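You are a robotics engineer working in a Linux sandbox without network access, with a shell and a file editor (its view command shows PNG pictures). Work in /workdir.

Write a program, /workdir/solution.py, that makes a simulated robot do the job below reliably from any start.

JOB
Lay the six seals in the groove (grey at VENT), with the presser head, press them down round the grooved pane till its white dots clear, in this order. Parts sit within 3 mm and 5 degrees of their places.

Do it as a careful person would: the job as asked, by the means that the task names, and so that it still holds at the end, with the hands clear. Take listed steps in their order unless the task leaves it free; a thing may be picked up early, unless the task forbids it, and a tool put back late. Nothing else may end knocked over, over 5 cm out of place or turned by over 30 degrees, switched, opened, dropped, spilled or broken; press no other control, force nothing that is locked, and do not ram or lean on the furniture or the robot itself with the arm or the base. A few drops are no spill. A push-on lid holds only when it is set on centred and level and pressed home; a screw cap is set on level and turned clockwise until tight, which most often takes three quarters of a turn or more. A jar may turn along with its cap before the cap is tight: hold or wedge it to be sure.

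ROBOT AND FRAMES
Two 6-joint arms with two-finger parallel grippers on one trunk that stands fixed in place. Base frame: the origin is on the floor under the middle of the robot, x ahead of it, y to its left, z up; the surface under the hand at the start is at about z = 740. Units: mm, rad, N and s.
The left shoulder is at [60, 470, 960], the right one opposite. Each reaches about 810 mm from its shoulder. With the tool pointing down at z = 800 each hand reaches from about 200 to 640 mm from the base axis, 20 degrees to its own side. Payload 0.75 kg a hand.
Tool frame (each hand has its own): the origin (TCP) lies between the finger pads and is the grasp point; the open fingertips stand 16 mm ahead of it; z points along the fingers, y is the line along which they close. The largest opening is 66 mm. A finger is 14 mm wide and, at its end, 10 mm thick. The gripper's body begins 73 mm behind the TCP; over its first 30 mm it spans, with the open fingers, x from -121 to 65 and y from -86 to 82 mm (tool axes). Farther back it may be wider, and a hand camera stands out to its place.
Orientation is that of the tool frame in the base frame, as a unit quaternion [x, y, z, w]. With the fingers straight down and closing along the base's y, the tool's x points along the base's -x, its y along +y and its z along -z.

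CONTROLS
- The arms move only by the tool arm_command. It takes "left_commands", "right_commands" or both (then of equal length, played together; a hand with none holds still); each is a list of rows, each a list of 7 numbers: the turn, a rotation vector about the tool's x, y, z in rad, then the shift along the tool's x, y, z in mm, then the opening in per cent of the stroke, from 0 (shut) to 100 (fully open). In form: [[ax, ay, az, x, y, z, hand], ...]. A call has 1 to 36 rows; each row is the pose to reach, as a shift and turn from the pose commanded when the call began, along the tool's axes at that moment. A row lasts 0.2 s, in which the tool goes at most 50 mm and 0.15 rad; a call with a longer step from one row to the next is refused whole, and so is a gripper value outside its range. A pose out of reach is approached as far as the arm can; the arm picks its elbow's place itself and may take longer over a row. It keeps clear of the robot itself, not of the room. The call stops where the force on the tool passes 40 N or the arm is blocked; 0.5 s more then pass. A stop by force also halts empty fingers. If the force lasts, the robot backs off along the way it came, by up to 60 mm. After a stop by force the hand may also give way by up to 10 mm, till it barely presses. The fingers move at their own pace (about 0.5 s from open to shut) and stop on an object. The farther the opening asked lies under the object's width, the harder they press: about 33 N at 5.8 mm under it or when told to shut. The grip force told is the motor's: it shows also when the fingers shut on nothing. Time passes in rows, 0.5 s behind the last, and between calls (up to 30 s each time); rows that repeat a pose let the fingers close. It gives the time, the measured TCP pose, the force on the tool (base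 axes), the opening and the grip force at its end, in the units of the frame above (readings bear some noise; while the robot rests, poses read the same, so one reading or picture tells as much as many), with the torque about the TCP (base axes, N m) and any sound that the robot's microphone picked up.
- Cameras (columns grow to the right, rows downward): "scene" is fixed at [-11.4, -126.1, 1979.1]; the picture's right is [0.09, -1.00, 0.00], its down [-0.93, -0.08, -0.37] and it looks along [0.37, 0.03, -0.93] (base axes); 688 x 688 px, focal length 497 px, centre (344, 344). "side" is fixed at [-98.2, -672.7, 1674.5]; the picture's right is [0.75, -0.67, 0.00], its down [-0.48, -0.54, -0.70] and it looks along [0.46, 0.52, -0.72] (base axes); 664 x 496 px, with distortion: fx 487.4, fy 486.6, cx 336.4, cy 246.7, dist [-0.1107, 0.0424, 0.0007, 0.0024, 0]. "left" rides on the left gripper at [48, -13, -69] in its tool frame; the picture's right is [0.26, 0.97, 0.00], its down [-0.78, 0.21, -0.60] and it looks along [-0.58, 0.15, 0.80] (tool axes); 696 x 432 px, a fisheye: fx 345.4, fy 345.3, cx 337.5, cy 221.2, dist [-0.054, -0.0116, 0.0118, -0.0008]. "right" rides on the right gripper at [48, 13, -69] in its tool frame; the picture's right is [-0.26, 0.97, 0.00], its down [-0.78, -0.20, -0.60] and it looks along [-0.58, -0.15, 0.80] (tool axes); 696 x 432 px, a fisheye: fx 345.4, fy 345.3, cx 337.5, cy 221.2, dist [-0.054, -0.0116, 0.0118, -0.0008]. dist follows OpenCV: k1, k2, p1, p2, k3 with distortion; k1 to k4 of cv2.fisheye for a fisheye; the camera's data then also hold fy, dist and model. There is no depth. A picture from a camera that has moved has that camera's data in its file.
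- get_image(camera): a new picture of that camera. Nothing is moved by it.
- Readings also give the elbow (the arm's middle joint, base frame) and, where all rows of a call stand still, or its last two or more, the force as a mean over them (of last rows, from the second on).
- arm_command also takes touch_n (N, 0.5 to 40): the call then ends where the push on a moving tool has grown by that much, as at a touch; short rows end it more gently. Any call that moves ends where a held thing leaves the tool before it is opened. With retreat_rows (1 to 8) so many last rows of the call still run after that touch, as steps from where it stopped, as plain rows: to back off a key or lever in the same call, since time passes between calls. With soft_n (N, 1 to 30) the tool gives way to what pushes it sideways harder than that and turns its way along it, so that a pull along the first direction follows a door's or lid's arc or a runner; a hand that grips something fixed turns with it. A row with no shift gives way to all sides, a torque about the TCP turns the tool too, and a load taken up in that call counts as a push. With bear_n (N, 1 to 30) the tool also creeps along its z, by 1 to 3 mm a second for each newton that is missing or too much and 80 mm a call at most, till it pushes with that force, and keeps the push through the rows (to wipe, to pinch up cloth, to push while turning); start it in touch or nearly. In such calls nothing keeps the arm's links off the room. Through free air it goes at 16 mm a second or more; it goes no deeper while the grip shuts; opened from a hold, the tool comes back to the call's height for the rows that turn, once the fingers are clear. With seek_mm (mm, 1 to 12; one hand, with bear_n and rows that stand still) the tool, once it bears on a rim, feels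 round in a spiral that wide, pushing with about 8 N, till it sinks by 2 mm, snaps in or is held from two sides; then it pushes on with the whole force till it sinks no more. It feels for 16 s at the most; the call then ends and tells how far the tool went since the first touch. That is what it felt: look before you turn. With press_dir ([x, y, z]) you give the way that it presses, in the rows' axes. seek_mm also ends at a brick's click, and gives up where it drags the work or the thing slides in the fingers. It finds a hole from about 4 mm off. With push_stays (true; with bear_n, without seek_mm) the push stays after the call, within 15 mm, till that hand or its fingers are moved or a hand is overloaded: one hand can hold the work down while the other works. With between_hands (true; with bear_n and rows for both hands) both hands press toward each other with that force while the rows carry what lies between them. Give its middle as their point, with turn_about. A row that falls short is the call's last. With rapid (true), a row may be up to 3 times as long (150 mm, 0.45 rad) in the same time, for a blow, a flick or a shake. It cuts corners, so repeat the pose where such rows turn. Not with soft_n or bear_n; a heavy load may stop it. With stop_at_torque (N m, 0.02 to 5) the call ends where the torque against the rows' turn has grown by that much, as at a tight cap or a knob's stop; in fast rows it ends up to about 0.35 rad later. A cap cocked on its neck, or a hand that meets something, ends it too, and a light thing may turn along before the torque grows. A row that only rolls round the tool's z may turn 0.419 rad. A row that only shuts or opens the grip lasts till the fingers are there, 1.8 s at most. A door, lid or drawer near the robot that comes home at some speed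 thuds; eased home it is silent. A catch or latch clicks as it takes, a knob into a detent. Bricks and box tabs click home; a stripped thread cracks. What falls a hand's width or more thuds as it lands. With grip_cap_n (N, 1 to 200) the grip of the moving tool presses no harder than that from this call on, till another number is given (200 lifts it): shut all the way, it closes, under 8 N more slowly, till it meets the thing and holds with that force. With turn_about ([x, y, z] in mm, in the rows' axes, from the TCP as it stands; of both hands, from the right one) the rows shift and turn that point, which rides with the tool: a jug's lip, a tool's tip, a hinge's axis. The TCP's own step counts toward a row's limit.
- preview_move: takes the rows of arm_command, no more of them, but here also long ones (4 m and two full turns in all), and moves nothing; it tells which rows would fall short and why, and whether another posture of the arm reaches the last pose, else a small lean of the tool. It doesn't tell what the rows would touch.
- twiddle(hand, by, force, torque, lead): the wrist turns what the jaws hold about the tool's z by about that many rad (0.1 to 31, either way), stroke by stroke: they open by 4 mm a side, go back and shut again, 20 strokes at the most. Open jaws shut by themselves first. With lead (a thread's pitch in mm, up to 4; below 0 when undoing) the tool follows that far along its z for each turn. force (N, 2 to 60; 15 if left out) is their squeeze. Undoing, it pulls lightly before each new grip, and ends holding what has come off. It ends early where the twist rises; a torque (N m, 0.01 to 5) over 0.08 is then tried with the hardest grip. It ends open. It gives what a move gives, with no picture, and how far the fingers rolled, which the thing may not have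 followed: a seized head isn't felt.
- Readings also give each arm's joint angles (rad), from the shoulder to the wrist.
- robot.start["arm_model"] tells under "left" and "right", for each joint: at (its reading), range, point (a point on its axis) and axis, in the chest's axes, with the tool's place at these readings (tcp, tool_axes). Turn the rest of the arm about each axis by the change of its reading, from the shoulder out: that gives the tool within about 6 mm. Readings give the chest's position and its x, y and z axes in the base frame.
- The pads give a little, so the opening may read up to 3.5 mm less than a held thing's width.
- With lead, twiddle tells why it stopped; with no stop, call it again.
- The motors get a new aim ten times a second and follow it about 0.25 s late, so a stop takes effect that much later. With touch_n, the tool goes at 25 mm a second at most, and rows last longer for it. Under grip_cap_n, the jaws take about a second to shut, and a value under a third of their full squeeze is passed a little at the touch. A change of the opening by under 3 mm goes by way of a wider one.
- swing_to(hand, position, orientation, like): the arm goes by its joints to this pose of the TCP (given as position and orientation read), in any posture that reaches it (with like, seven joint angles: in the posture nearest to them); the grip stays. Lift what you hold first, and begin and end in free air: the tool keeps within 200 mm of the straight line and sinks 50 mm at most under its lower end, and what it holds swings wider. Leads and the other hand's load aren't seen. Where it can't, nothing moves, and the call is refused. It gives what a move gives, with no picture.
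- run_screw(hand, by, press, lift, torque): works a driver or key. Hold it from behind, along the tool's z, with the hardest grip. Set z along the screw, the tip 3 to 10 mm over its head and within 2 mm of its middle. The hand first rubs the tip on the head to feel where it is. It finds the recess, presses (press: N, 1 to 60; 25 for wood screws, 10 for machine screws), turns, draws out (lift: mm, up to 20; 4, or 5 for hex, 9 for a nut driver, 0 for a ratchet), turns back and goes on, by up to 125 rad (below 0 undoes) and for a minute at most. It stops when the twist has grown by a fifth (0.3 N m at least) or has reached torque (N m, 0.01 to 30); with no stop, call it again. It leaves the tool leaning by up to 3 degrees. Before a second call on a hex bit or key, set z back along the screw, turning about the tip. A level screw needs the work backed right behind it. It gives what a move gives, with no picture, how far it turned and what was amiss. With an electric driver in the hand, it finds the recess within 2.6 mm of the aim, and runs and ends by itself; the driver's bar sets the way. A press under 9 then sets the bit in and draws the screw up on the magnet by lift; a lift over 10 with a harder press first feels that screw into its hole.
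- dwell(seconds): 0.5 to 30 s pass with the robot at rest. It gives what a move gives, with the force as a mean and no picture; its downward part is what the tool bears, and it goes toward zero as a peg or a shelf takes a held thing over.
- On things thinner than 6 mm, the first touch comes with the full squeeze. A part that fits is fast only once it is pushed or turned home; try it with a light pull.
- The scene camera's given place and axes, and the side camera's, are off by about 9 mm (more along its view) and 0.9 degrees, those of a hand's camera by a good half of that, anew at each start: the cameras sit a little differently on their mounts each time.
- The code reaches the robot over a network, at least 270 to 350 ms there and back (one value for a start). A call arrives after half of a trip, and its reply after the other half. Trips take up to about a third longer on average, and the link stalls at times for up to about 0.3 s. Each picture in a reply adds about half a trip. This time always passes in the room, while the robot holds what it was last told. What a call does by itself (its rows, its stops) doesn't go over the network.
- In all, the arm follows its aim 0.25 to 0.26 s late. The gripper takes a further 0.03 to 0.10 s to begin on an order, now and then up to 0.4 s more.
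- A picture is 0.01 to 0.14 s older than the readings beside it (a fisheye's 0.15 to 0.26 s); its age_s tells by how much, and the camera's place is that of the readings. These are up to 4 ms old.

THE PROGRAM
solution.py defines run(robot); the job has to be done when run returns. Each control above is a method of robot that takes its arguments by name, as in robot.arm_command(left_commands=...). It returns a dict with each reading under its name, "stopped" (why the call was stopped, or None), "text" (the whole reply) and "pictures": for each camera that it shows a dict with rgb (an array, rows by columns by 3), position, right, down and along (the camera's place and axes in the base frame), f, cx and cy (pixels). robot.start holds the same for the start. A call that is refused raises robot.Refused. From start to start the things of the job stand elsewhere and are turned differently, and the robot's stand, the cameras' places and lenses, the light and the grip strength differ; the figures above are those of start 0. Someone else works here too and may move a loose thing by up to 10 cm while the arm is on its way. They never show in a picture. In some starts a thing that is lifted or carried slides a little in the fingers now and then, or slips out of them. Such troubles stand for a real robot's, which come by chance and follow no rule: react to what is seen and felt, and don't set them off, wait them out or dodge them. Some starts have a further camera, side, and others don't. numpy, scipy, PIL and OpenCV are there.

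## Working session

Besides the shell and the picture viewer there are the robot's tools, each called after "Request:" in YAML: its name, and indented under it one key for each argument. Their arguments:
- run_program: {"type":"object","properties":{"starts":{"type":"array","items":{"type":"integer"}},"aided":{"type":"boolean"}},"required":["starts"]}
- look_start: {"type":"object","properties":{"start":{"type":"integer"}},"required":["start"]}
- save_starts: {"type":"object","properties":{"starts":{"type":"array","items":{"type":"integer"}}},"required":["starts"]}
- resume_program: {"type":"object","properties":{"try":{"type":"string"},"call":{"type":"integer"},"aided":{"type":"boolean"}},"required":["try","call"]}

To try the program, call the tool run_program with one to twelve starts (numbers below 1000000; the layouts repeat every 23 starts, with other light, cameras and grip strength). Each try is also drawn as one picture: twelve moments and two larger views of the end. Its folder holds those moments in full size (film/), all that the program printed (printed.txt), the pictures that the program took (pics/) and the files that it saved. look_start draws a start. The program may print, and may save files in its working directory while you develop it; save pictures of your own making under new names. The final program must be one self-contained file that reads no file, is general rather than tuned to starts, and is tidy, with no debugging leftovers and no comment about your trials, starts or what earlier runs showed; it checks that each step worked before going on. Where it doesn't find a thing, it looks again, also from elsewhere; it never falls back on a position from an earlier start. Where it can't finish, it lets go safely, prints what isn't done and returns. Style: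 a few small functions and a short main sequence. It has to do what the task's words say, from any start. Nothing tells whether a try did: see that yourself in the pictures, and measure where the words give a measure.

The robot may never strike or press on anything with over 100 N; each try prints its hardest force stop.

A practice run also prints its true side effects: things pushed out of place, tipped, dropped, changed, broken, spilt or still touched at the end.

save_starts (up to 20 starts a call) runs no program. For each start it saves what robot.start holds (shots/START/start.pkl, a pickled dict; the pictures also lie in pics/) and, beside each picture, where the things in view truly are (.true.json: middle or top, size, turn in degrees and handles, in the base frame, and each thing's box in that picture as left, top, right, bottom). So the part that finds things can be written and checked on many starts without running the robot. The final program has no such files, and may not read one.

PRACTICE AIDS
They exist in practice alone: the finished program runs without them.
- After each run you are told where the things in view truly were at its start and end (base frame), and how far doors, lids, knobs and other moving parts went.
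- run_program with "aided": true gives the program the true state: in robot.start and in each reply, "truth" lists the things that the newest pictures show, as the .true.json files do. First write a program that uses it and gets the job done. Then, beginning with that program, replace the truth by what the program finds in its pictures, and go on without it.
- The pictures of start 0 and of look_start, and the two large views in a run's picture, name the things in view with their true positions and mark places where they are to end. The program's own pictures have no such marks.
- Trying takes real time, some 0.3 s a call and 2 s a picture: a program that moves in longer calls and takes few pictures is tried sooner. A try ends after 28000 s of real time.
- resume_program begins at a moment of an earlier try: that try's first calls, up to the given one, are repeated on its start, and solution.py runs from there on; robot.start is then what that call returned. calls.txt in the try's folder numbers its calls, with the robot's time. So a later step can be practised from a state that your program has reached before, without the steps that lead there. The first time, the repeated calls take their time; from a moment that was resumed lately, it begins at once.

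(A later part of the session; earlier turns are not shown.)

```bash
cd /workdir && wc solution.py && cat solution.py | head -330
```

```text
 1700 10078 79099 solution.py
"""Lays six seals in the groove of a pane and presses them down with the presser head.

The fixed camera finds the things. Each hand's camera then measures them by fitting
their outlines, and the same fits calibrate the arms. Units: mm and rad. Poses are 4 x 4.
"""
import itertools
from collections import Counter
from contextlib import contextmanager, suppress
from dataclasses import dataclass

import cv2
import numpy as np
from scipy.ndimage import gaussian_filter1d
from scipy.optimize import least_squares
from scipy.spatial.transform import Rotation

DEG = np.pi / 180
TABLE = 740.0
PANE_TOP = TABLE + 30
GROOVE_HALF = np.array([90.0, 145.0])   # of the groove's middle line
GROOVE_WIDTH, GROOVE_DEPTH, BEND = 12.5, 4.0, 70.0
PANE_RIM = 19.0                         # from that line to the pane's edge
SEAL_HEIGHT = 15.5
HALF_LENGTH = {"corner": 74.0, "straight": 54.0, "vent": 54.0, "rocker": 74.0, "arch": 74.0}
LYING = ("corner", "straight")          # the shapes of seals that lie flat
ON_EDGE = {"rocker": (1, 0.0), "arch": (-1, 32.2)}      # a corner that fell so: how it bends, its middle's height
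DISC_RADIUS, DISC_TOP, KNOB_RADIUS, KNOB_TOP = 28.0, 12.0, 15.7, 58.0
PLATFORM_FRONT, PLATFORM_TOP = 178.0, 838.0     # of the robot's own body, with the room it keeps round it
FINGERTIP = 16.0                        # ahead of the TCP
STROKE = 66.0
CARRY = 68.0                            # things are carried this high above the table
PRESS_FORCE = 12.0                      # N
SIGNS = list(itertools.product((1, -1), repeat=2))
DOTS = np.array([[[sx * 71.5, sy * 94.8, 0], [sx * 31.9, sy * 128.9, 0]] for sx, sy in SIGNS]
                + [[[x, 30, 0], [x, -30, 0]] for x in (75.5, -75.5)])    # two by each seal, in the pane's frame


class Trouble(Exception):
    """A step did not work."""


@dataclass(eq=False)
class Thing:
    kind: str
    pose: np.ndarray


# ---------------------------------------------------------------- poses

def pose(shift=(0, 0, 0), turn=(0, 0, 0)):
    T = np.eye(4)
    T[:3, :3] = cv2.Rodrigues(np.array(turn, float))[0]
    T[:3, 3] = shift
    return T


def flat(x, y, z, yaw):
    return pose((x, y, z), (0, 0, yaw))


def inv(T):
    return np.linalg.inv(T)


def apply(T, points):
    return np.asarray(points, float) @ T[:3, :3].T + T[:3, 3]


def turn_of(T):
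    return Rotation.from_matrix(T[:3, :3]).as_rotvec()


def yaw_of(T):
    return np.arctan2(T[1, 0], T[0, 0])


def raised(T, height):
    return pose((0, 0, height)) @ T


def unit(v):
    return v / (np.linalg.norm(v, axis=-1, keepdims=True) + 1e-12)


def difference(T, other):
    """The shift and the turn, in base axes, from other to T."""
    return np.r_[T[:3, 3] - other[:3, 3], turn_of(T[:3, :3] @ other[:3, :3].T)]


def angle_about(axis, a, b):
    return np.arctan2(axis @ np.cross(a, b), a @ b - (a @ axis) * (b @ axis))


# ---------------------------------------------------------------- pictures

class View:
    """A picture with its lens and the camera's pose."""

    def __init__(self, picture):
        self.rgb = cv2.GaussianBlur(picture["rgb"].astype(np.float32), (0, 0), 0.7)
        u, _, v = np.linalg.svd(np.array([picture[k] for k in ("right", "down", "along")]).T)
        self.camera = pose(picture["position"])
        self.camera[:3, :3] = u @ v
        self.focal = np.array([picture["f"], picture.get("fy", picture["f"])])
        self.centre = np.array([picture["cx"], picture["cy"]])
        self.model, self.dist = picture.get("model"), picture.get("dist")
        self.hidden = np.ones(self.rgb.shape[:2], np.uint8)
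        self.hidden[2:-2, 2:-2] = 0
        if self.model == "fisheye":
            rows, cols = np.indices(self.hidden.shape)
            self.hidden[np.hypot(cols - self.centre[0], rows - self.centre[1]) > 0.95 * self.focal[0]] = 1

    def project(self, points, frame=np.eye(4)):
        q = apply(inv(self.camera) @ frame, points)
        if self.model == "fisheye":
            r = np.hypot(q[..., 0], q[..., 1]) + 1e-9
            t = np.minimum(np.arctan2(r, q[..., 2]), 1.4)
            xy = q[..., :2] * (t * np.polyval([*self.dist[::-1], 1], t * t) / r)[..., None]
        else:
            xy = q[..., :2] / np.maximum(q[..., 2:], 1.0)
            if self.model == "radial":
                r2 = np.minimum((xy ** 2).sum(-1, keepdims=True), 2.0)
                xy = xy * (1 + self.dist[0] * r2 + self.dist[1] * r2 ** 2)
        return xy * self.focal + self.centre

    def sample(self, pixels):
        """Colours at a 2D array of pixel positions, and which of them are in plain sight."""
        at = pixels.astype(np.float32)
        hidden = cv2.remap(self.hidden, at, None, cv2.INTER_NEAREST, borderValue=1)
        return cv2.remap(self.rgb, at, None, cv2.INTER_LINEAR), hidden == 0

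    def hide(self, pieces, frame, margin=3):
        """Marks what convex pieces of a body cover."""
        for piece in self.project(pieces, frame):
            hull = cv2.convexHull(np.round(piece).astype(np.int32))
            cv2.fillConvexPoly(self.hidden, hull, 1)
            cv2.polylines(self.hidden, [hull], True, 1, 2 * margin)


def find_edges(view, frame, outline, reach):
    """Looks across each outline point for the step in colour that belongs to it."""
    points, tangents, outward, colour = outline
    at = view.project(points, frame)
    along = view.project(points + 0.1 * tangents, frame) - at
    out = view.project(points + 0.1 * outward, frame) - at
    normals = unit(along[:, ::-1] * [1, -1])
    scale = (normals * out).sum(1) / 0.1
    normals *= np.sign(scale)[:, None]
    span = np.maximum(reach * np.abs(scale), 2.0)
    steps = np.arange(-span.max() - 3, span.max() + 3, 0.5)
    rgb, seen = view.sample(at[:, None] + steps[None, :, None] * normals[:, None])
    drop = -2 * gaussian_filter1d((rgb * colour[:, None]).sum(2), 1.5, axis=1, order=1)
    seen = cv2.erode(seen.astype(np.uint8), np.ones((1, 7), np.uint8)) > 0
    score = drop * seen * np.maximum(1 - 0.5 * (steps / span[:, None]) ** 2, 0) * (abs(steps) < span[:, None])
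    score[:, 1:-1] *= (drop[:, 1:-1] >= drop[:, :-2]) & (drop[:, 1:-1] >= drop[:, 2:])
    rows, best = np.arange(len(at)), np.clip(score.argmax(1), 1, len(steps) - 2)
    a, b, c = (drop[rows, best + k] for k in (-1, 0, 1))
    offset = steps[best] + 0.25 * np.clip((a - c) / np.minimum(a - 2 * b + c, -1e-6), -1, 1)
    in_sight = seen[:, len(steps) // 2]
    return at + offset[:, None] * normals, normals, score[rows, best] > 2.5, in_sight


def fit(view, start, outline_of, doubt, reaches, pivot=np.eye(4)):
    """Fits a body's pose to the edges in a picture.

    doubt tells how far each of the six coordinates (about pivot) may differ from start.
    A seventh one allows for blur, which shifts all edges outward or inward alike.
    Gives the pose, the share of the outline in sight that matches, and its number of points.
    """
    doubt, x = np.r_[doubt, 0.5], np.zeros(7)

    def placed(x):
        return start @ pivot @ pose(x[:3], x[3:6]) @ inv(pivot)

    for reach in reaches:
        outline = outline_of(inv(placed(x * doubt)) @ view.camera[:, 3])
        edges, normals, found, in_sight = find_edges(view, placed(x * doubt), outline, reach)

        def misses(x):
            gap = view.project(outline[0][found], placed(x * doubt)) - edges[found]
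            return (gap * normals[found]).sum(1) + x[6] * doubt[6]

        for _ in range(6):
            r = misses(x)
            slope = np.array([misses(x + 1e-3 * e) - r for e in np.eye(7)]).T / 1e-3
            weight = 1 / (1 + (r / max(0.6, 0.5 * reach)) ** 2)
            x = x - np.linalg.solve(slope.T * weight @ slope + np.eye(7), slope.T @ (weight * r) + x)
    matched = int((np.abs(misses(x)) < 1.0).sum())
    return placed(x * doubt), matched / max(in_sight.sum(), matched, 1), matched


def best_fit(view, starts, *how):
    """The fit, from several starts, that matches the most of an outline."""
    return max((fit(view, start, *how) for start in starts), key=lambda found: found[1] * found[2])


# ---------------------------------------------------------------- shapes
# An outline is: points, tangents, outward directions, and a colour mix that is higher inside.

ORANGE, WHITE, DARK = np.array([1.0, 0, -1]), np.array([0, 0, 1.0]), np.array([-1.0, 0, 0])
GREY, BLUE, METAL = np.array([-1.2, -0.8, 1.7]), np.array([-1.0, 0, 0.6]), np.array([-1.0, 0, 1.3])
UP = np.array([0, 0, 1.0])
PROFILE = np.array([[5.2, 0], [6, 4.5], [6, 13], [5.3, 14.8], [3.5, SEAL_HEIGHT]])
SIDE_PROFILE = np.array([[6, 0], [SEAL_HEIGHT / 2, 1.6], [SEAL_HEIGHT / 2, 10.4], [6, 12]])     # of a seal on its side
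# A finger on the tool's +y side, from its pad: three edges of its silhouette, and its hull.
FINGER_EDGES = np.array([[[3.0, 0, 16], [-3.0, 0, 16]], [[5.4, 3.0, 14], [11.1, 14.9, -14]],
                         [[-5.3, 0.1, 14], [-15.6, 3.0, -14]]])
FINGER_HULL = np.array([
    [[4.7, 0, 16], [5.1, 2.1, 16], [-4.6, 0, 16], [-4.6, 2, 16], [15.3, 5, -34], [15.3, 23.5, -34],
     [-38, 9.3, -75], [-20, 45, -75]],
    [[16, 7, -32], [16, 35, -32], [24, 7, -41], [24, 35, -41], [24, 9, -60], [24, 45, -60],
     [-30, 10, -75], [-20, 70, -60]]])


def joined(parts):
    columns = zip(*(np.broadcast_arrays(*map(np.atleast_2d, part)) for part in parts))
    return [np.vstack(column) for column in columns]


def station(kind, s):
    """The frame s along a seal from its middle: x along it, y into its bend, z up from its foot."""
    if kind in ON_EDGE:
        way, height = ON_EDGE[kind]
        roll = pose((0, 0, 6), (way * np.pi / 2, 0, 0))
        return raised(roll @ station("corner", s) @ inv(roll), height)
    bend = np.clip(s / BEND, -np.pi / 4, np.pi / 4) if kind == "corner" else 0.0
    return flat(BEND * np.sin(bend), BEND * (1 - np.cos(bend)), 0, bend) @ pose((s - BEND * bend, 0, 0))


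def lengthwise(kind, s):
    """The move of a thing by s along itself, on the level."""
    return station("corner" if kind == "corner" else "straight", s)


STATIONS = {kind: np.array([station(kind, s) for s in np.linspace(-half, half, int(half / 1.5) + 1)])
            for kind, half in HALF_LENGTH.items()}


def make_slots():
    """The seals' places in the pane's frame, in the leaflet's order. VENT is at -x."""
    middle = GROOVE_HALF - BEND * (1 - np.sqrt(0.5))
    slots = [("corner", flat(*middle * (sx, sy), -GROOVE_DEPTH, np.arctan2(sx, -sy))) for sx, sy in SIGNS]
    return slots + [("straight", flat(GROOVE_HALF[0], 0, -GROOVE_DEPTH, np.pi / 2)),
                    ("vent", flat(-GROOVE_HALF[0], 0, -GROOVE_DEPTH, -np.pi / 2))]


SLOTS = make_slots()
GROOVE = np.concatenate([slot @ STATIONS[kind][2:-2:2] for kind, slot in SLOTS])


def circle(count):
    angles = np.arange(count) * 2 * np.pi / count
    return np.c_[np.cos(angles), np.sin(angles), np.zeros(count)]


def pane_outline():
    """The groove's two edges, the white dots and the white dividers."""
    middle, along, inward = GROOVE[:, :3, 3], GROOVE[:, :3, 0], GROOVE[:, :3, 1]
    parts = [(middle + side * GROOVE_WIDTH / 2 * inward, along, side * inward, ORANGE) for side in (1, -1)]
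    parts += [(dot + 4.5 * circle(12), np.cross(UP, circle(12)), circle(12), WHITE) for dot in DOTS.reshape(-1, 3)]
    for (kind, slot), end in itertools.product(SLOTS, (1, -1)):
        wall = slot @ station(kind, end * (HALF_LENGTH[kind] - 1))
        across = [[0, y, GROOVE_DEPTH - 0.4] for y in (-4.5, -1.5, 1.5, 4.5)]
        parts.append((apply(wall, across), wall[:3, 1], -end * wall[:3, 0], WHITE))
    return joined(parts)


PANE_OUTLINE = pane_outline()


def sections(kind, profile=PROFILE):
    """The corners of a seal's cross-section at each of its stations."""
    corners = [[0, side * y, z] for y, z in profile for side in (1, -1)]
    return np.array([apply(frame, corners) for frame in STATIONS[kind]])


def seal_pieces(kind):
    rings = sections(kind)
    return np.concatenate([rings[:-1], rings[1:]], axis=1)


def seal_outline(kind, profile=PROFILE):
    """Gives the function that tells a seal's silhouette as seen from an eye: outer side, inner side, ends."""
    frames, rings, colour = STATIONS[kind], sections(kind, profile)[1:-1], GREY if kind == "vent" else DARK

    def outline(eye):
        along, rays = frames[1:-1, :3, 0], unit(rings - eye[:3])
        across = unit(np.cross(along, rays.mean(1)))
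        spread = (rays * across[:, None]).sum(2)
        parts = [(rings[np.arange(len(rings)), (side * spread).argmax(1)], along, side * across, colour)
                 for side in (1, -1)]
        for end, frame in ((-1, frames[0]), (1, frames[-1])):
            if end * apply(inv(frame), eye[:3])[0] < 0:
                top = apply(frame, [[0, y, profile[-1, 1]] for y in np.linspace(-3, 3, 7)])
            else:
                top = apply(frame, [[0, y, profile[1, 1]] for y in np.linspace(-4, 4, 7)])
            parts.append((top, frame[:3, 1], end * frame[:3, 0], colour))
        return joined(parts)

    return outline


def presser_outline(eye):
    """The blue knob's silhouette and the top rim of the disc."""
    ring, ahead = circle(40), unit(eye[:3] * [1, 1, 0])
    grazing = KNOB_RADIUS / max(np.hypot(*eye[:2]), KNOB_RADIUS + 1)
    facing = ring @ ahead
    near, far, rim = ring[facing > grazing + 0.1], ring[facing < grazing - 0.1], ring[facing > -0.3]
    parts = [(KNOB_RADIUS * near + DISC_TOP * UP, np.cross(UP, near), near, BLUE),
             ((KNOB_RADIUS - 0.5) * far + (KNOB_TOP - 0.5) * UP, np.cross(UP, far), far, BLUE),
             (DISC_RADIUS * rim + (DISC_TOP - 0.3) * UP, np.cross(UP, rim), rim, METAL)]
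    for side in (1, -1):
        out = pose(turn=UP * side * np.arccos(grazing))[:3, :3] @ ahead
        parts.append((KNOB_RADIUS * out + np.linspace(DISC_TOP + 2, KNOB_TOP - 3, 14)[:, None] * UP, UP, out, BLUE))
    return joined(parts)


def finger_outline(gap):
    parts = []
    for side in (1, -1):
        for (a, b), outward in zip((FINGER_EDGES + [0, gap / 2, 0]) * [1, side, 1], (-1, 1, -1)):
            points = np.linspace(a, b, 4 + int(np.linalg.norm(b - a) / 3))
            parts.append((points, unit(b - a), [0, outward * side, max(outward, 0)], DARK))
    return lambda eye: joined(parts)


def finger_pieces(gap):
    return np.concatenate([(FINGER_HULL + [0, gap / 2, 0]) * [1, side, 1] for side in (1, -1)])
```

View /workdir/v/a.png

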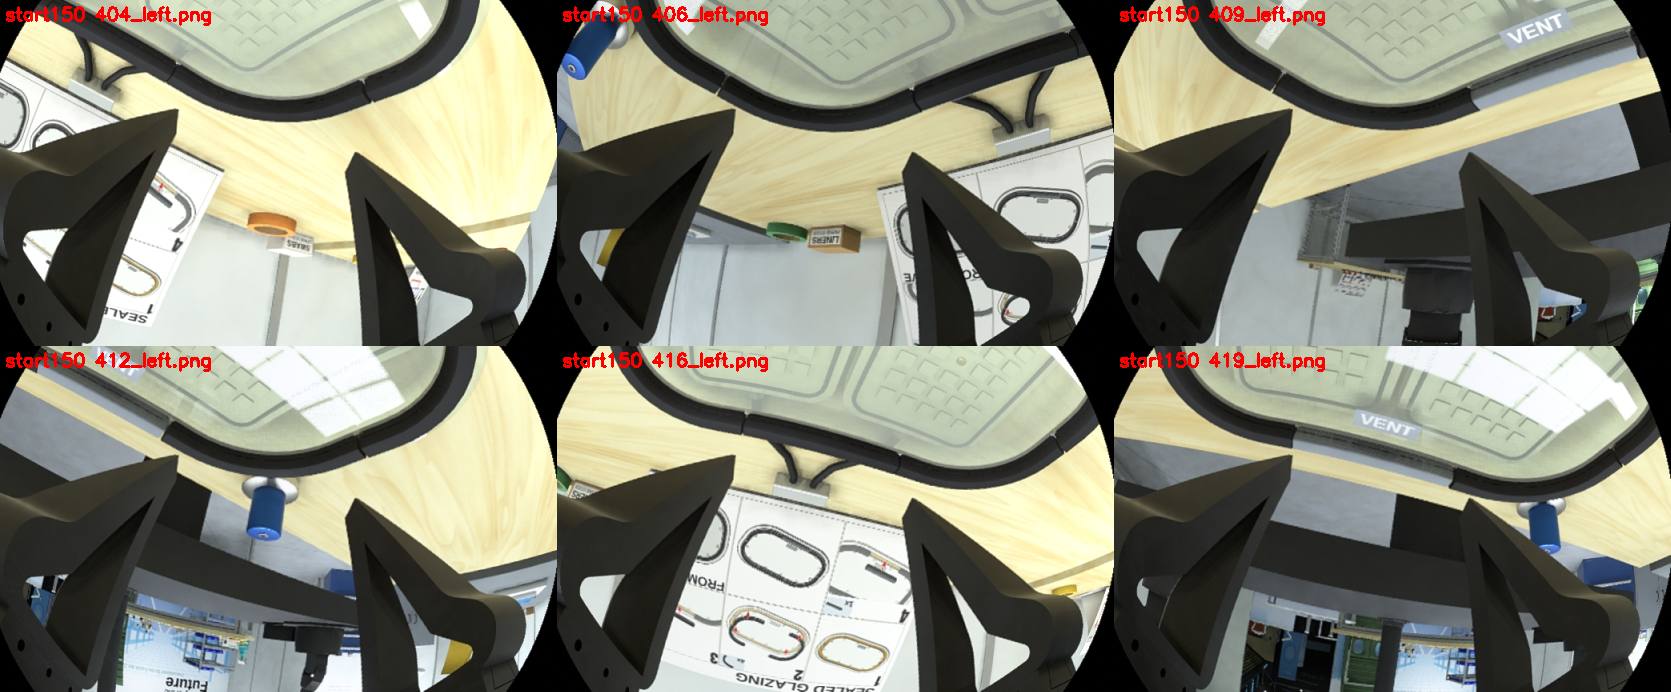

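```bash
cd /workdir && head -5 runs/062_start157/calls.txt | cut -c1-250; wc -l runs/062_start157/calls.txt; cut -c1-160 runs/062_start157/calls.txt | awk '{print}' | sed -n 1,400p | cut -c1-90 | head -150
```

```text
1 1.5 s swing_to
2 6.6 s arm_command
3 7.6 s swing_to
4 12.8 s arm_command
5 14.7 s arm_command
352 runs/062_start157/calls.txt
1 1.5 s swing_to
2 6.6 s arm_command
3 7.6 s swing_to
4 12.8 s arm_command
5 14.7 s arm_command
6 15.0 s get_image
7 21.3 s arm_command
8 25.5 s arm_command
9 25.8 s get_image
10 28.8 s arm_command
11 29.1 s get_image
12 34.5 s arm_command
13 35.8 s arm_command
14 36.1 s get_image
15 41.1 s arm_command
16 41.4 s get_image
17 44.4 s arm_command
18 44.8 s get_image
19 50.2 s arm_command
20 58.1 s arm_command
21 59.9 s arm_command
22 60.2 s get_image
23 63.0 s arm_command
24 63.3 s get_image
25 67.5 s arm_command
26 67.8 s get_image
27 70.7 s arm_command
28 71.0 s get_image
29 74.6 s arm_command
30 74.9 s get_image
31 80.3 s arm_command
32 83.8 s arm_command
33 88.5 s get_image
34 89.2 s get_image
35 96.7 s arm_command
36 100.1 s arm_command
37 100.5 s get_image
38 102.5 s arm_command
39 102.8 s get_image
40 104.6 s arm_command
41 106.8 s arm_command
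42 107.8 s arm_command
43 109.4 s arm_command
44 111.7 s arm_command
45 112.0 s get_image
46 117.6 s arm_command
47 121.6 s arm_command
48 121.9 s get_image
49 123.5 s arm_command
50 123.8 s get_image
51 126.2 s arm_command
52 127.2 s arm_command
53 128.4 s arm_command
54 129.7 s arm_command
55 134.9 s arm_command
56 135.9 s arm_command
57 137.6 s arm_command
58 139.8 s arm_command
59 144.6 s arm_command
60 144.9 s get_image
61 150.8 s arm_command
62 152.0 s arm_command
63 152.3 s get_image
64 154.4 s arm_command
65 154.7 s get_image
66 156.4 s arm_command
67 158.5 s arm_command
68 159.5 s arm_command
69 161.1 s arm_command
70 163.3 s arm_command
71 163.7 s get_image
72 169.2 s arm_command
73 170.5 s arm_command
74 170.8 s get_image
75 172.4 s arm_command
76 172.7 s get_image
77 175.2 s arm_command
78 176.3 s arm_command
79 177.5 s arm_command
80 178.7 s arm_command
81 179.8 s arm_command
82 181.4 s arm_command
83 183.6 s arm_command
84 188.5 s arm_command
85 188.8 s get_image
86 194.7 s arm_command
87 195.0 s get_image
88 199.2 s arm_command
89 199.5 s get_image
90 201.3 s arm_command
91 202.3 s arm_command
92 204.5 s arm_command
93 205.6 s arm_command
94 206.6 s arm_command
95 208.2 s arm_command
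96 210.4 s arm_command
97 210.7 s get_image
98 216.3 s arm_command
99 218.5 s arm_command
100 218.8 s get_image
101 220.4 s arm_command
102 220.7 s get_image
103 223.1 s arm_command
104 224.3 s arm_command
105 225.3 s arm_command
106 226.6 s arm_command
107 227.6 s arm_command
108 228.8 s arm_command
109 231.2 s arm_command
110 232.3 s swing_to
111 234.5 s arm_command
112 236.5 s arm_command
113 236.8 s get_image
114 239.2 s arm_command
115 240.4 s arm_command
116 241.8 s arm_command
117 242.8 s arm_command
118 244.0 s arm_command
119 245.0 s arm_command
120 246.7 s arm_command
121 248.9 s arm_command
122 254.3 s arm_command
123 258.1 s arm_command
124 258.4 s get_image
125 264.2 s arm_command
126 269.4 s arm_command
127 270.5 s arm_command
128 270.8 s get_image
129 272.8 s arm_command
130 273.1 s get_image
131 274.3 s arm_command
132 276.6 s arm_command
133 277.6 s arm_command
134 278.8 s arm_command
135 279.8 s arm_command
136 282.1 s arm_command
137 283.1 s arm_command
138 285.4 s arm_command
139 286.5 s arm_command
140 287.5 s arm_command
141 289.7 s arm_command
142 291.9 s arm_command
143 293.0 s arm_command
144 294.6 s arm_command
145 296.8 s arm_command
146 297.1 s get_image
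147 302.7 s arm_command
148 303.9 s arm_command
149 304.3 s get_image
150 306.7 s arm_command
```

```bash
cd /workdir && sed -n 330,850p solution.py
```

```text
def hand_points(gap):
    """Points on the fingers, the gripper's body and the camera, to keep them clear of things."""
    finger = [[x * (7 + 0.25 * rise), side * (gap / 2 + y * (10 + 0.27 * rise)), FINGERTIP - rise]
              for rise in (0, 5, 10, 15, 20, 25, 30, 36, 42, 50, 65)
              for x in (-1, 0, 1) for y in (0, 1) for side in (1, -1)]
    body = [[x, y, z] for x in np.linspace(-121, 65, 7) for y in np.linspace(-86, 82, 7) for z in (-73, -105)
            if min(abs(x), abs(y)) < 36]
    return np.array(finger + body + [[x, y, -55] for x in (30, 70) for y in (-30, 0, 30)])


def width_of(kind):
    return 2 * (KNOB_RADIUS if kind == "presser" else PROFILE[:, 0].max())


def outline_of(kind, on_side=False):
    profile = SIDE_PROFILE if on_side or kind in ON_EDGE else PROFILE
    return presser_outline if kind == "presser" else seal_outline(kind, profile)


def pieces_of(kind):
    if kind != "presser":
        return seal_pieces(kind)
    return np.array([np.vstack([radius * circle(16), radius * circle(16) + top * UP])
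                     for radius, top in ((DISC_RADIUS, DISC_TOP), (KNOB_RADIUS, KNOB_TOP))])


PANE_SLAB = np.array([np.vstack([apply(frame, [0, -PANE_RIM, z]) for frame in GROOVE for z in (0, -9)])])


# ---------------------------------------------------------------- arms

class Arm:
    """One arm: its kinematics, the errors of its readings, and moves that allow for friction."""

    JOINTS = [0, 1, 3, 4, 5, 6]
    SHOULDER = np.eye(6)[1]
    FRICTION = np.array([2.5, 20.5, 5.5, 2.5, 3.5, 3.5]) / 1000     # a moving joint trails its aim by this
    GIVE = np.array([4.5, 4.5, 4.5, 20, 20, 20]) / 1e6              # and yields by this to each N mm

    def __init__(self, robot, side):
        self.robot, self.side = robot, side
        model, chest = robot.start["arm_model"][side], np.array(robot.start["chest position"])
        self.at, self.range = (np.array(model[key])[self.JOINTS] for key in ("at", "range"))
        self.points = np.array(model["point"])[self.JOINTS] + chest
        self.axes = unit(np.array(model["axis"])[self.JOINTS])
        self.home = pose(model["tcp"] + chest, Rotation.from_matrix(np.transpose(model["tool_axes"])).as_rotvec())
        self.shoulder = self.points[1]
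        self.lens = View(robot.start["pictures"][side])
        self.told_mount = inv(self.home) @ self.lens.camera
        self.mount = self.told_mount          # of the camera, from the fingers
        self.errors = np.zeros(12)            # of the six joints' zeros and of the hand's seat
        self.sag = np.array([0, -0.01, 0, 0, 0, 0])    # how far the aim must lie off to bear the arm's weight
        self.opening = STROKE
        self.load = self.held = None          # the thing between the fingers, and its pose in the hand
        self.failed = []                      # poses at which something did not work
        self.read(robot.start)
        self.aim = self.forward(self.joints)

    def links(self, q):
        frames = [np.eye(4)]
        for point, axis, angle in zip(self.points, self.axes, q - self.at):
            turn = pose(turn=axis * angle)
            turn[:3, 3] = point - turn[:3, :3] @ point
            frames.append(frames[-1] @ turn)
        return frames

    def forward(self, q):
        return self.links(q)[-1] @ self.home

    def jacobian(self, q, point):
        frames = np.array(self.links(q)[:6])
        axes = np.einsum("nij,nj->ni", frames[:, :3, :3], self.axes)
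        pivots = np.einsum("nij,nj->ni", frames[:, :3, :3], self.points) + frames[:, :3, 3]
        return np.vstack([np.cross(axes, point - pivots).T, axes.T])

    def refine(self, q, T):
        for _ in range(3):
            now = self.forward(q)
            q = q + np.linalg.solve(self.jacobian(q, now[:3, 3]), difference(T, now))
        return q

    def inverse(self, T):
        """Joint angles, elbow up, that bring the read tool pose near T, or None."""
        upper, fore = self.points[2] - self.shoulder, self.points[4] - self.points[2]
        a, b = np.linalg.norm(upper), np.linalg.norm(fore)
        reach = apply(T @ inv(self.home), self.points[4]) - self.shoulder
        c = np.linalg.norm(reach)
        if not abs(a - b) + 1 < c < a + b:
            return None
        side = self.axes[1]
        q = self.at.copy()
        q[0] += angle_about(self.axes[0], upper + fore, reach)
        q[1] += angle_about(side, upper, UP) + np.arccos(reach[2] / c)
        q[1] -= np.arccos((a * a + c * c - b * b) / (2 * a * c))
        q[2] += np.arccos((c * c - a * a - b * b) / (2 * a * b)) - angle_about(side, upper, fore)
        rest = self.links(q)[3][:3, :3].T @ T[:3, :3]
        q[3] += angle_about(self.axes[3], self.home[:3, 2], rest[:, 2])
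        q[4] += np.arccos(unit(fore) @ rest[:, 2]) - np.arccos(unit(fore) @ self.home[:3, 2])
        frame = self.links(q)[5][:3, :3]
        q[5] += angle_about(self.axes[5], self.home[:3, 0], frame.T @ T[:3, 0])
        q[5] = (q[5] + np.pi) % (2 * np.pi) - np.pi
        return q

    def hand(self, q=None, errors=None):
        """Where the fingers truly are at these readings."""
        errors = self.errors if errors is None else errors
        return self.forward((self.joints if q is None else q) + errors[:6]) @ pose(errors[6:9], errors[9:])

    def joints_for(self, hand, exact=False):
        tool = hand @ inv(pose(self.errors[6:9], self.errors[9:]))
        q = self.inverse(tool)
        if q is None:
            return None
        return (self.refine(q, tool) if exact else q) - self.errors[:6]

    def strain(self, hand):
        """0 for an easy pose, growing toward the joints' ends, infinite beyond them."""
        q = self.joints_for(hand)
        if q is None:
            return np.inf
        room = min((q - self.range[:, 0]).min(), (self.range[:, 1] - q).min(), q[2] - 0.45, q[4] - 0.2, 1.5 - abs(q[3]))
        return np.inf if room < 0.025 else max(0.0, 1 - room / 0.2)

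    def bounded(self, q):
        return np.clip(q, self.range[:, 0] + 0.004, self.range[:, 1] - 0.004)

    @contextmanager
    def trying(self, hand):
        """Remembers a pose if the work at it fails, so that another one is preferred next time."""
        self.failed.append(hand)
        yield
        self.failed.pop()

    def read(self, reply):
        self.posture = reply[self.side + "_joint angles"]
        q = np.array(self.posture)[self.JOINTS]
        tcp = self.forward(q)[:3, 3]
        self.joints = q + np.linalg.pinv(self.jacobian(q, tcp)[:3]) @ (reply[self.side + "_position"] - tcp)
        self.gap = reply[self.side + "_gripper_width"]

    def play(self, tools):
        """Sends tool poses as rows, with more rows between those that lie too far apart."""
        tools = [before @ pose(*(u * step)) for before, after in zip([self.aim, *tools], tools)
                 for step in [difference(inv(before) @ after, np.eye(4)).reshape(2, 3)]
                 for u in np.linspace(0, 1, 2 + int((np.linalg.norm(step, axis=1) / [48, 0.145]).max()))[1:]]
        for first in range(0, len(tools), 22):
            steps = [inv(self.aim) @ T for T in tools[first:first + 22]]
            rows = [[*map(float, turn_of(T)), *map(float, T[:3, 3]), 100 * self.opening / STROKE] for T in steps]
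            reply = self.robot.arm_command(**{self.side + "_commands": rows})
            self.read(reply)
            self.aim = self.aim @ steps[-1]
            if reply["stopped"] or "out of reach" in reply["text"]:
                self.stay()
                raise Trouble(reply["stopped"] or f"a move of the {self.side} arm fell short")
            if self.load and self.gap < 4:
                raise Trouble(f"the {self.load.kind} has slipped out")

    def stay(self):
        """Commands a known pose where the arm stands. Rows count from the commanded pose, which is never read."""
        self.aim = self.forward(self.led(self.joints))
        here = {"position": self.aim[:3, 3].tolist(),
                "orientation": Rotation.from_matrix(self.aim[:3, :3]).as_quat().tolist()}
        with suppress(self.robot.Refused):
            self.read(self.robot.swing_to(hand=self.side, like=self.posture, **here))

    def route(self, start, goal, bow, steps):
        """Tool poses on the way between joint angles: at an even climb, and drawn in toward the shoulder by bow."""
        tools = np.array([self.forward(start + u * (goal - start)) for u in steps])
        tools[:, 2, 3] = (1 - steps) * self.forward(start)[2, 3] + steps * self.forward(goal)[2, 3]
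        tools[:, :2, 3] += bow * np.sin(np.pi * steps)[:, None] * unit(self.shoulder[:2] - tools[:, :2, 3])
        return tools

    def led(self, q, way=0):
        """The aim that brings the joints to q when they go that way. The shoulder's load grows with the reach."""
        load = self.SHOULDER * (np.linalg.norm((self.forward(q)[:3, 3] - self.shoulder)[:2]) / 450 - 1)
        return self.bounded(q + self.sag - 0.028 * load + way * self.FRICTION * (1 + 0.7 * load))

    def drive(self, goal, pace=40.0, bow=0.0, learn=True):
        """Goes to joint angles, leading each joint by what weight and friction hold back."""
        way = np.sign(goal - self.joints) * (np.abs(goal - self.joints) > 0.0008)
        first, last = self.led(self.joints, way), self.led(goal, way)
        path = self.route(first, last, bow, np.linspace(0, 1, 9))
        steps = np.array([difference(b, a).reshape(2, 3) for a, b in zip(path, path[1:])])
        count = int(8 * (np.linalg.norm(steps, axis=2) / [pace, 0.13]).max()) + 1
        speeds = np.ones(count) if count < 3 else np.r_[0.3, 0.7, np.ones(count - 2), 0.6, 0.3, 0.1]
        self.play(self.route(first, last, bow, np.cumsum(speeds) / speeds.sum()))
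        short = goal - self.joints
        if np.abs(short).max() > 0.12:
            raise Trouble(f"the {self.side} arm is held back")
        if learn:
            share = np.interp(np.abs(short), [0, 0.005, 0.03], [0, 0.002, 0.025])
            self.sag = np.clip(self.sag + np.sign(short) * share, -0.06, 0.06)

    def solve(self, hand):
        q = self.joints_for(hand, exact=True)
        if q is None or (q < self.range[:, 0]).any() or (q > self.range[:, 1]).any():
            raise Trouble(f"a pose is beyond the {self.side} arm's reach")
        return q

    def move(self, hand, pace=40.0, learn=True):
        self.drive(self.solve(hand), pace, learn=learn)

    def nudge(self, target, body, learn=True):
        """A short move of a held body to target that spares the stickiest joints."""
        now = self.hand() @ body
        weight = 1 / np.array([0.15, 0.15, 0.3, 0.5 * DEG, 0.5 * DEG, 0.12 * DEG])
        slope = self.jacobian(self.joints + self.errors[:6], now[:3, 3]) * weight[:, None]
        spare = np.diag(1 / np.array([0.02, 0.05, 0.05, 0.004, 0.03, 0.02]) ** 2)
        way = np.linalg.solve(slope.T @ slope + spare, slope.T @ (weight * difference(target, now)))
        self.drive(self.joints + way, 6.0, learn=learn)

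    def push(self, point, force):
        """Bears straight down at a point, leading each joint by as much as that force makes it yield."""
        aim, lead = self.refine(self.joints, self.aim), -force * self.GIVE * self.jacobian(self.joints, point)[2]
        self.play([self.forward(self.bounded(aim + u * lead)) for u in (0.3, 0.6, 1, 1, 1, 1, 1, 1)])

    def fingers(self, opening):
        """Stops leading the joints, so that the hand neither bears down nor creeps, and sets the opening."""
        self.drive(self.joints, learn=False)
        self.opening = opening
        self.play([self.aim] * 3)

    def sees(self, point):
        """Whether a point in the hand's frame lies below the picture's upper edge."""
        return self.lens.project([point], self.lens.camera @ inv(self.mount))[0, 1] > 14

    def picture(self):
        return View(self.robot.get_image(camera=self.side)["pictures"][self.side])

    def placed(self, view, q):
        """Puts a picture where the camera was at these readings, and masks the fingers in it."""
        view.camera = self.hand(q) @ self.mount
        view.hide(finger_pieces(self.gap), self.hand(q))
        return view

    def look(self):
        return self.placed(self.picture(), self.joints)

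    def find_mount(self, views):
        """Finds how the camera sits on the hand, from the fingers in its pictures."""
        starts = [pose(shift) for shift in (np.zeros(3), *7 * np.eye(3), *-7 * np.eye(3))]
        seats, outline = [], finger_outline(self.gap)
        for view in views:
            view.camera = self.told_mount
            fingers, share, _ = best_fit(view, starts, outline, [4] * 3 + [0.01] * 3, (14, 10, 7, 5, 3, 1.5, 1))
            if share > 0.6:
                seats.append(difference(fingers, np.eye(4)))
        if not seats:
            raise Trouble(f"the {self.side} hand's camera can't make out the fingers")
        self.mount = inv(pose(*np.median(seats, axis=0).reshape(2, 3))) @ self.told_mount


# ---------------------------------------------------------------- searching a picture

CELL = 3.0
GRID = np.stack(np.meshgrid(np.arange(60, 960, CELL), np.arange(-900, 960, CELL), indexing="ij"), -1)


def cells(points):
    index = np.round((np.asarray(points)[..., :2] - GRID[0, 0]) / CELL).astype(int)
    return np.clip(index[..., 0], 0, GRID.shape[0] - 1), np.clip(index[..., 1], 0, GRID.shape[1] - 1)


def morph(image, operation, width):
    disc = cv2.getStructuringElement(cv2.MORPH_ELLIPSE, (int(width / CELL) | 1,) * 2)
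    return cv2.morphologyEx(image.astype(np.float32), operation, disc)


def from_above(view, z):
    """The picture as a map of the level z."""
    return view.sample(view.project(np.dstack([GRID, np.full(GRID.shape[:2], z)])))


def beyond_pane(pane, points):
    """How far points lie outside the pane's edge."""
    local = np.abs((points[..., :2] - pane[:2, 3]) @ pane[:2, :2]) - (GROOVE_HALF - BEND)
    return np.linalg.norm(np.maximum(local, 0), axis=-1) - (BEND + PANE_RIM)


def part_of(thing):
    return "corner" if thing.kind in ON_EDGE else thing.kind


def middle_line(thing):
    return (thing.pose @ STATIONS[thing.kind])[:, :3, 3]


def centre(thing):
    return thing.pose[:3, 3] if thing.kind == "presser" else middle_line(thing).mean(0)


def apart(thing, other):
    return np.linalg.norm((centre(thing) - centre(other))[:2])


def on_table(thing):
    return centre(thing)[2] < TABLE + 8


def distance_map(points):
    free = np.ones(GRID.shape[:2], np.uint8)
    free[cells(np.reshape(points, (-1, 3)))] = 0
    return CELL * np.minimum(cv2.distanceTransform(free, cv2.DIST_L2, 5), 999)


def ridges(shade, seen, full):
    """For twelve directions: how much darker a strip is than both its flanks, from 0 to 1."""
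    shade, maps = np.log(shade + 10), []
    middle, around = morph(shade, cv2.MORPH_DILATE, 9), np.where(seen, shade, np.median(shade[seen]))
    for angle in np.arange(12) * np.pi / 12:
        step = np.array([-np.sin(angle), np.cos(angle)]) / CELL
        flanks = [np.maximum(*(np.roll(around, np.round(side * far * step).astype(int), (0, 1)) for far in (12, 19)))
                  for side in (1, -1)]
        maps.append(np.clip((np.minimum(*flanks) - middle) / full, 0, 1) * seen)
    return np.array(maps, np.float32)


def cast(points, height, eye):
    """Where points that stand so high above a map's level appear in it. The eye's z counts from that level too."""
    return points + (points - eye[:2]) * height / (eye[2] - height)


def match(maps, frames, places, yaws, eye=(0, 0, np.inf)):
    """Scores a line through frames, for every yaw and place, on maps by direction."""
    scores = []
    for yaw in yaws:
        turned = flat(0, 0, 0, yaw) @ frames
        direction = np.round(np.arctan2(turned[:, 1, 0], turned[:, 0, 0]) * 12 / np.pi).astype(int) % 12
        points = cast(places[:, None] + turned[:, :2, 3], turned[:, 2:3, 3], eye)
        scores.append(maps[(direction, *cells(points))].mean(1))
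    return np.array(scores)


def best_pose(scores, places, yaws, z):
    yaw, place = np.unravel_index(scores.argmax(), scores.shape)
    return flat(*places[place], z, yaws[yaw])


def spot_pane(view, guess=None):
    """Finds the groove's ring, anywhere or near a guess. Gives its pose and a score up to 1."""
    rgb, seen = from_above(view, PANE_TOP)
    maps = ridges(rgb[..., 2], seen, 0.2)
    if guess is None:
        places = GRID[50:210:3, ::3].reshape(-1, 2)
        yaws = np.arange(-90, 90, 6) * DEG
        guess = best_pose(match(maps, GROOVE[::4], places, yaws), places, yaws, PANE_TOP)
    places, yaws = GRID[np.linalg.norm(GRID - guess[:2, 3], axis=2) < 60], yaw_of(guess) + np.arange(-8, 9, 2) * DEG
    scores = match(maps, GROOVE, places, yaws)
    return best_pose(scores, places, yaws, PANE_TOP), scores.max()


def vent_sign(view, pane):
    """Above zero where the bluish VENT label is at the pane's -x, below zero where it is opposite."""
    patch = np.stack([*np.meshgrid(np.arange(57, 70), np.arange(-16, 17)), np.zeros((33, 13))], -1)
    (near, seen), (far, also) = (view.sample(view.project(side * patch, pane)) for side in (-1, 1))
    return np.median((near - far) @ [0, -1, 1]) * (seen & also).mean()


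def seal_scores(maps, kind, places, yaws, eye):
    """How much of a seal's length shows, less what shows past its ends. Lying flat counts as likelier."""
    half = HALF_LENGTH[kind]
    past = np.array([station(kind, s) for s in (-half - 7, half + 7)])
    return (2 * half * match(maps, STATIONS[kind][1:-1:2], places, yaws, eye)
            - 15 * match(np.maximum(maps, 0), past, places, yaws, eye) - 22 * (kind in ON_EDGE))


def spot_seals(view, pane, allowed, laid, kinds):
    """Finds loose seals of these shapes where allowed, the clearest first. Parts under the pane count as unknown."""
    z = TABLE + 9
    rgb, seen = from_above(view, z)
    eye, red, shade = view.camera[:3, 3] - z * UP, rgb[..., 0], np.maximum(rgb @ [0, 1, -0.6], 0)
    if not (seen & allowed).any():
        return []
    on_pane = GRID + (eye[:2] - GRID) * (PANE_TOP - z) / eye[2]
    edge, bright, wood = beyond_pane(pane, GRID), *(np.percentile(c[seen & allowed], 60) for c in (red, shade))
    seen &= distance_map([point for seal in laid for point in middle_line(seal)])[cells(on_pane)] > 17
    unknown = ~seen | ((beyond_pane(pane, on_pane) < 3) & (edge > -30))
    tint = np.log((red + 15) / (rgb[..., 1] + 15))
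    plain = np.abs(tint - np.median(tint[seen & allowed]) + 0.07) < 0.2
    maps = ridges(np.minimum(shade, 0.85 * wood), seen, 0.25) * (allowed & plain)
    maps = np.where(unknown, np.maximum(2 * maps - 1, 0), 2 * maps - 1)
    places, yaws = GRID[allowed & ((maps.max(0) > 0.3) | (unknown & (np.abs(edge) < 30)))], np.arange(0, 360, 4) * DEG
    found = []
    while len(places) and len(found) < 8:
        feet = {kind: places + (eye[:2] - places) * station(kind, 0)[2, 3] / eye[2] for kind in kinds}
        scores = {kind: seal_scores(maps, kind, feet[kind], yaws, eye) for kind in feet}
        kind = max(scores, key=lambda kind: scores[kind].max())
        if scores[kind].max() < 35:
            break
        seal = Thing(kind, best_pose(scores[kind], feet[kind], yaws, TABLE))
        line = cells(cast(middle_line(seal)[:, :2], STATIONS[kind][:, 2:3, 3], eye))
        shown = maps.max(0)[line] > 0.3
        if kind == "straight" and np.median(red[line][shown]) > 0.38 * bright:
            seal.kind = "vent"
        if (shown & (beyond_pane(pane, on_pane[line]) < -5)).mean() > 0.35:
            seal.pose[:3, 3] = *on_pane[cells(seal.pose[:3, 3])], PANE_TOP
        found.append(seal)
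        maps[:, distance_map(np.c_[GRID[line], shown]) < 11] = -1
        places = places[np.max([*scores.values()], axis=(0, 1)) > 35]
    return found


def spot_presser(view, pane, allowed):
    """Finds the blue knob, on the table or on the pane: a list with the presser, or an empty one."""
    for z, possible in ((TABLE, beyond_pane(pane, GRID) > 8), (PANE_TOP, beyond_pane(pane, GRID) < 8)):
        rgb, seen = from_above(view, z + 38)
        blue = ((rgb[..., 2] > 1.25 * rgb[..., 0] + 10) & seen).astype(np.float32)
        score = (2 * cv2.GaussianBlur(blue, (0, 0), 3) - 2.5 * cv2.GaussianBlur(blue, (0, 0), 10)) * allowed
        best = np.unravel_index(score.argmax(), score.shape)
        if score[best] > 0.5 and possible[best]:
            return [Thing("presser", flat(*GRID[best], z, 0))]
    return []


def spot_table(view, pane):
    """Gives the table's area and the part of it that large, unknown things cover."""
    rgb, seen = from_above(view, TABLE)
    edge = beyond_pane(pane, GRID)
    red, green, blue = np.log((rgb + 1) / np.median(rgb[seen & (edge > 20) & (edge < 80)], axis=0)).transpose(2, 0, 1)
    glaring = (rgb[..., 1] > 245) & (rgb[..., 1] - rgb[..., 2] > 28)
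    bare = seen & (glaring | ((blue - green < 0.16) & (np.abs(red - green) < 0.15) & (green > -0.7)))
    _, parts = cv2.connectedComponents((morph(bare, cv2.MORPH_OPEN, 15) > 0).astype(np.uint8) | (edge < 20))
    table = np.zeros(GRID.shape[:2], np.uint8)
    cv2.fillConvexPoly(table, cv2.convexHull(cv2.findNonZero((parts == parts[cells(pane[:3, 3])]).astype(np.uint8))), 1)
    covered = morph(morph((table > 0) & ~bare & (edge > 20), cv2.MORPH_CLOSE, 15), cv2.MORPH_OPEN, 90)
    return table > 0, (covered > 0) & seen


# ---------------------------------------------------------------- the bench

def downward(heading, lean):
    """A hand that points down, its camera at the back, its fingers leaning forward to the heading."""
    return flat(0, 0, 0, heading) @ pose(turn=(0, np.pi - lean, 0))


def fit_pane(view, guess, shift=2, turn=0.01, reaches=(5, 3, 2, 1.5, 1)):
    """Fits the pane, allowing for a camera that is shifted and turned. Also gives the share that matches."""
    doubt = [shift] * 3 + [turn] * 3
    pane, share, _ = fit(view, guess, lambda eye: PANE_OUTLINE, doubt, reaches, inv(guess) @ view.camera)
    return (pane if share > 0.4 else guess), share


def camera_by_pane(view, guess):
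    """The camera's pose in the pane's frame, from a picture whose own pose may be far off; or None."""
    told = view.camera
    for tilt in [np.zeros(3), *0.06 * np.eye(3), *-0.06 * np.eye(3)]:
        view.camera = told @ pose(turn=tilt)
        pane, share = fit_pane(view, spot_pane(view, guess)[0], 15, 0.1, (12, 12, 8, 5, 3, 2, 1.5, 1))
        if share > 0.75:
            return inv(pane) @ view.camera
    return None


class Bench:
    """The two arms and what is known of the pane and the things round it."""

    def __init__(self, robot):
        self.robot, self.arms = robot, [Arm(robot, side) for side in ("left", "right")]
        self.cameras = [name for name in ("scene", "side") if name in robot.start["pictures"]]
        self.things, self.phantoms = [], []       # loose things; things that were seen and proved not to be there
        self.laid = {}                            # the seals in the groove, by their slots
        self.pressed, self.done = set(), set()    # the dots that were pressed; the slots whose dots have cleared
        self.home = None                          # where the presser stood
        self.pane = spot_pane(View(robot.start["pictures"]["scene"]))[0]
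        self.ground = np.full(GRID.shape[:2], TABLE)

    def heights(self, without=None):
        """How high things stand on the table, as a map."""
        heights = self.ground.copy()
        for thing in [*self.things, *self.laid.values()]:
            if thing is without:
                continue
            if thing.kind == "presser":
                parts = [(thing.pose[:3, 3], DISC_RADIUS, DISC_TOP), (thing.pose[:3, 3], KNOB_RADIUS, KNOB_TOP)]
            else:
                parts = [(middle_line(thing), 6, SEAL_HEIGHT)]
            for line, radius, top in parts:
                under = distance_map(line) < radius + 3
                heights[under] = np.maximum(heights[under], line[..., 2].max() + top)
        return heights

    def find_pane(self):
        for arm in self.arms:
            arm.stay()
            self.park(arm)
        for name in 2 * self.cameras:
            view = View(self.robot.get_image(camera=name)["pictures"][name])
            pane, score = spot_pane(view)
            if score > 0.6:
                self.pane = pane @ flat(0, 0, 0, np.pi * (vent_sign(view, pane) < 0))
                self.map_table(view)
                self.arms.sort(key=lambda arm: np.linalg.norm(arm.shoulder - pane[:3, 3]))
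                return
        raise Trouble("the pane is not in sight")

    def map_table(self, view):
        """Maps what stands fixed: the pane, its holder's hoses, large things such as the leaflet, and the robot."""
        table, covered = spot_table(view, self.pane)
        local = (GRID - self.pane[:2, 3]) @ self.pane[:2, :2]
        hoses = (local[..., 0] > 110) & (local[..., 0] < 215) & (np.abs(local[..., 1]) < 70)
        covered = morph(covered, cv2.MORPH_DILATE, 25) > 0
        depth = CELL * cv2.distanceTransform(covered.astype(np.uint8), cv2.DIST_L2, 5)
        self.ground = TABLE + np.minimum(3 * depth, 280) + 20 * hoses
        self.ground[beyond_pane(self.pane, GRID) < 4] = PANE_TOP
        reach = np.min([np.linalg.norm(GRID - arm.shoulder[:2], axis=2) for arm in self.arms], axis=0)
        self.ground[GRID[..., 0] < PLATFORM_FRONT] = PLATFORM_TOP
        self.ground[reach < 90] = 1100
        self.allowed = (morph(table & ~covered, cv2.MORPH_ERODE, 20) > 0) & ~hoses & (reach < 790)

    def fixed_view(self, name):
        """A picture from a fixed camera, shifted so that the pane lies where the hands found it."""
        view = View(self.robot.get_image(camera=name)["pictures"][name])
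        view.camera[:2, 3] += self.pane[:2, 3] - spot_pane(view, self.pane)[0][:2, 3]
        return view

    def spot(self, view, allowed=True, kinds=LYING):
        allowed = allowed & self.allowed
        return spot_seals(view, self.pane, allowed, self.laid.values(), kinds) + spot_presser(view, self.pane, allowed)

    def missing(self):
```

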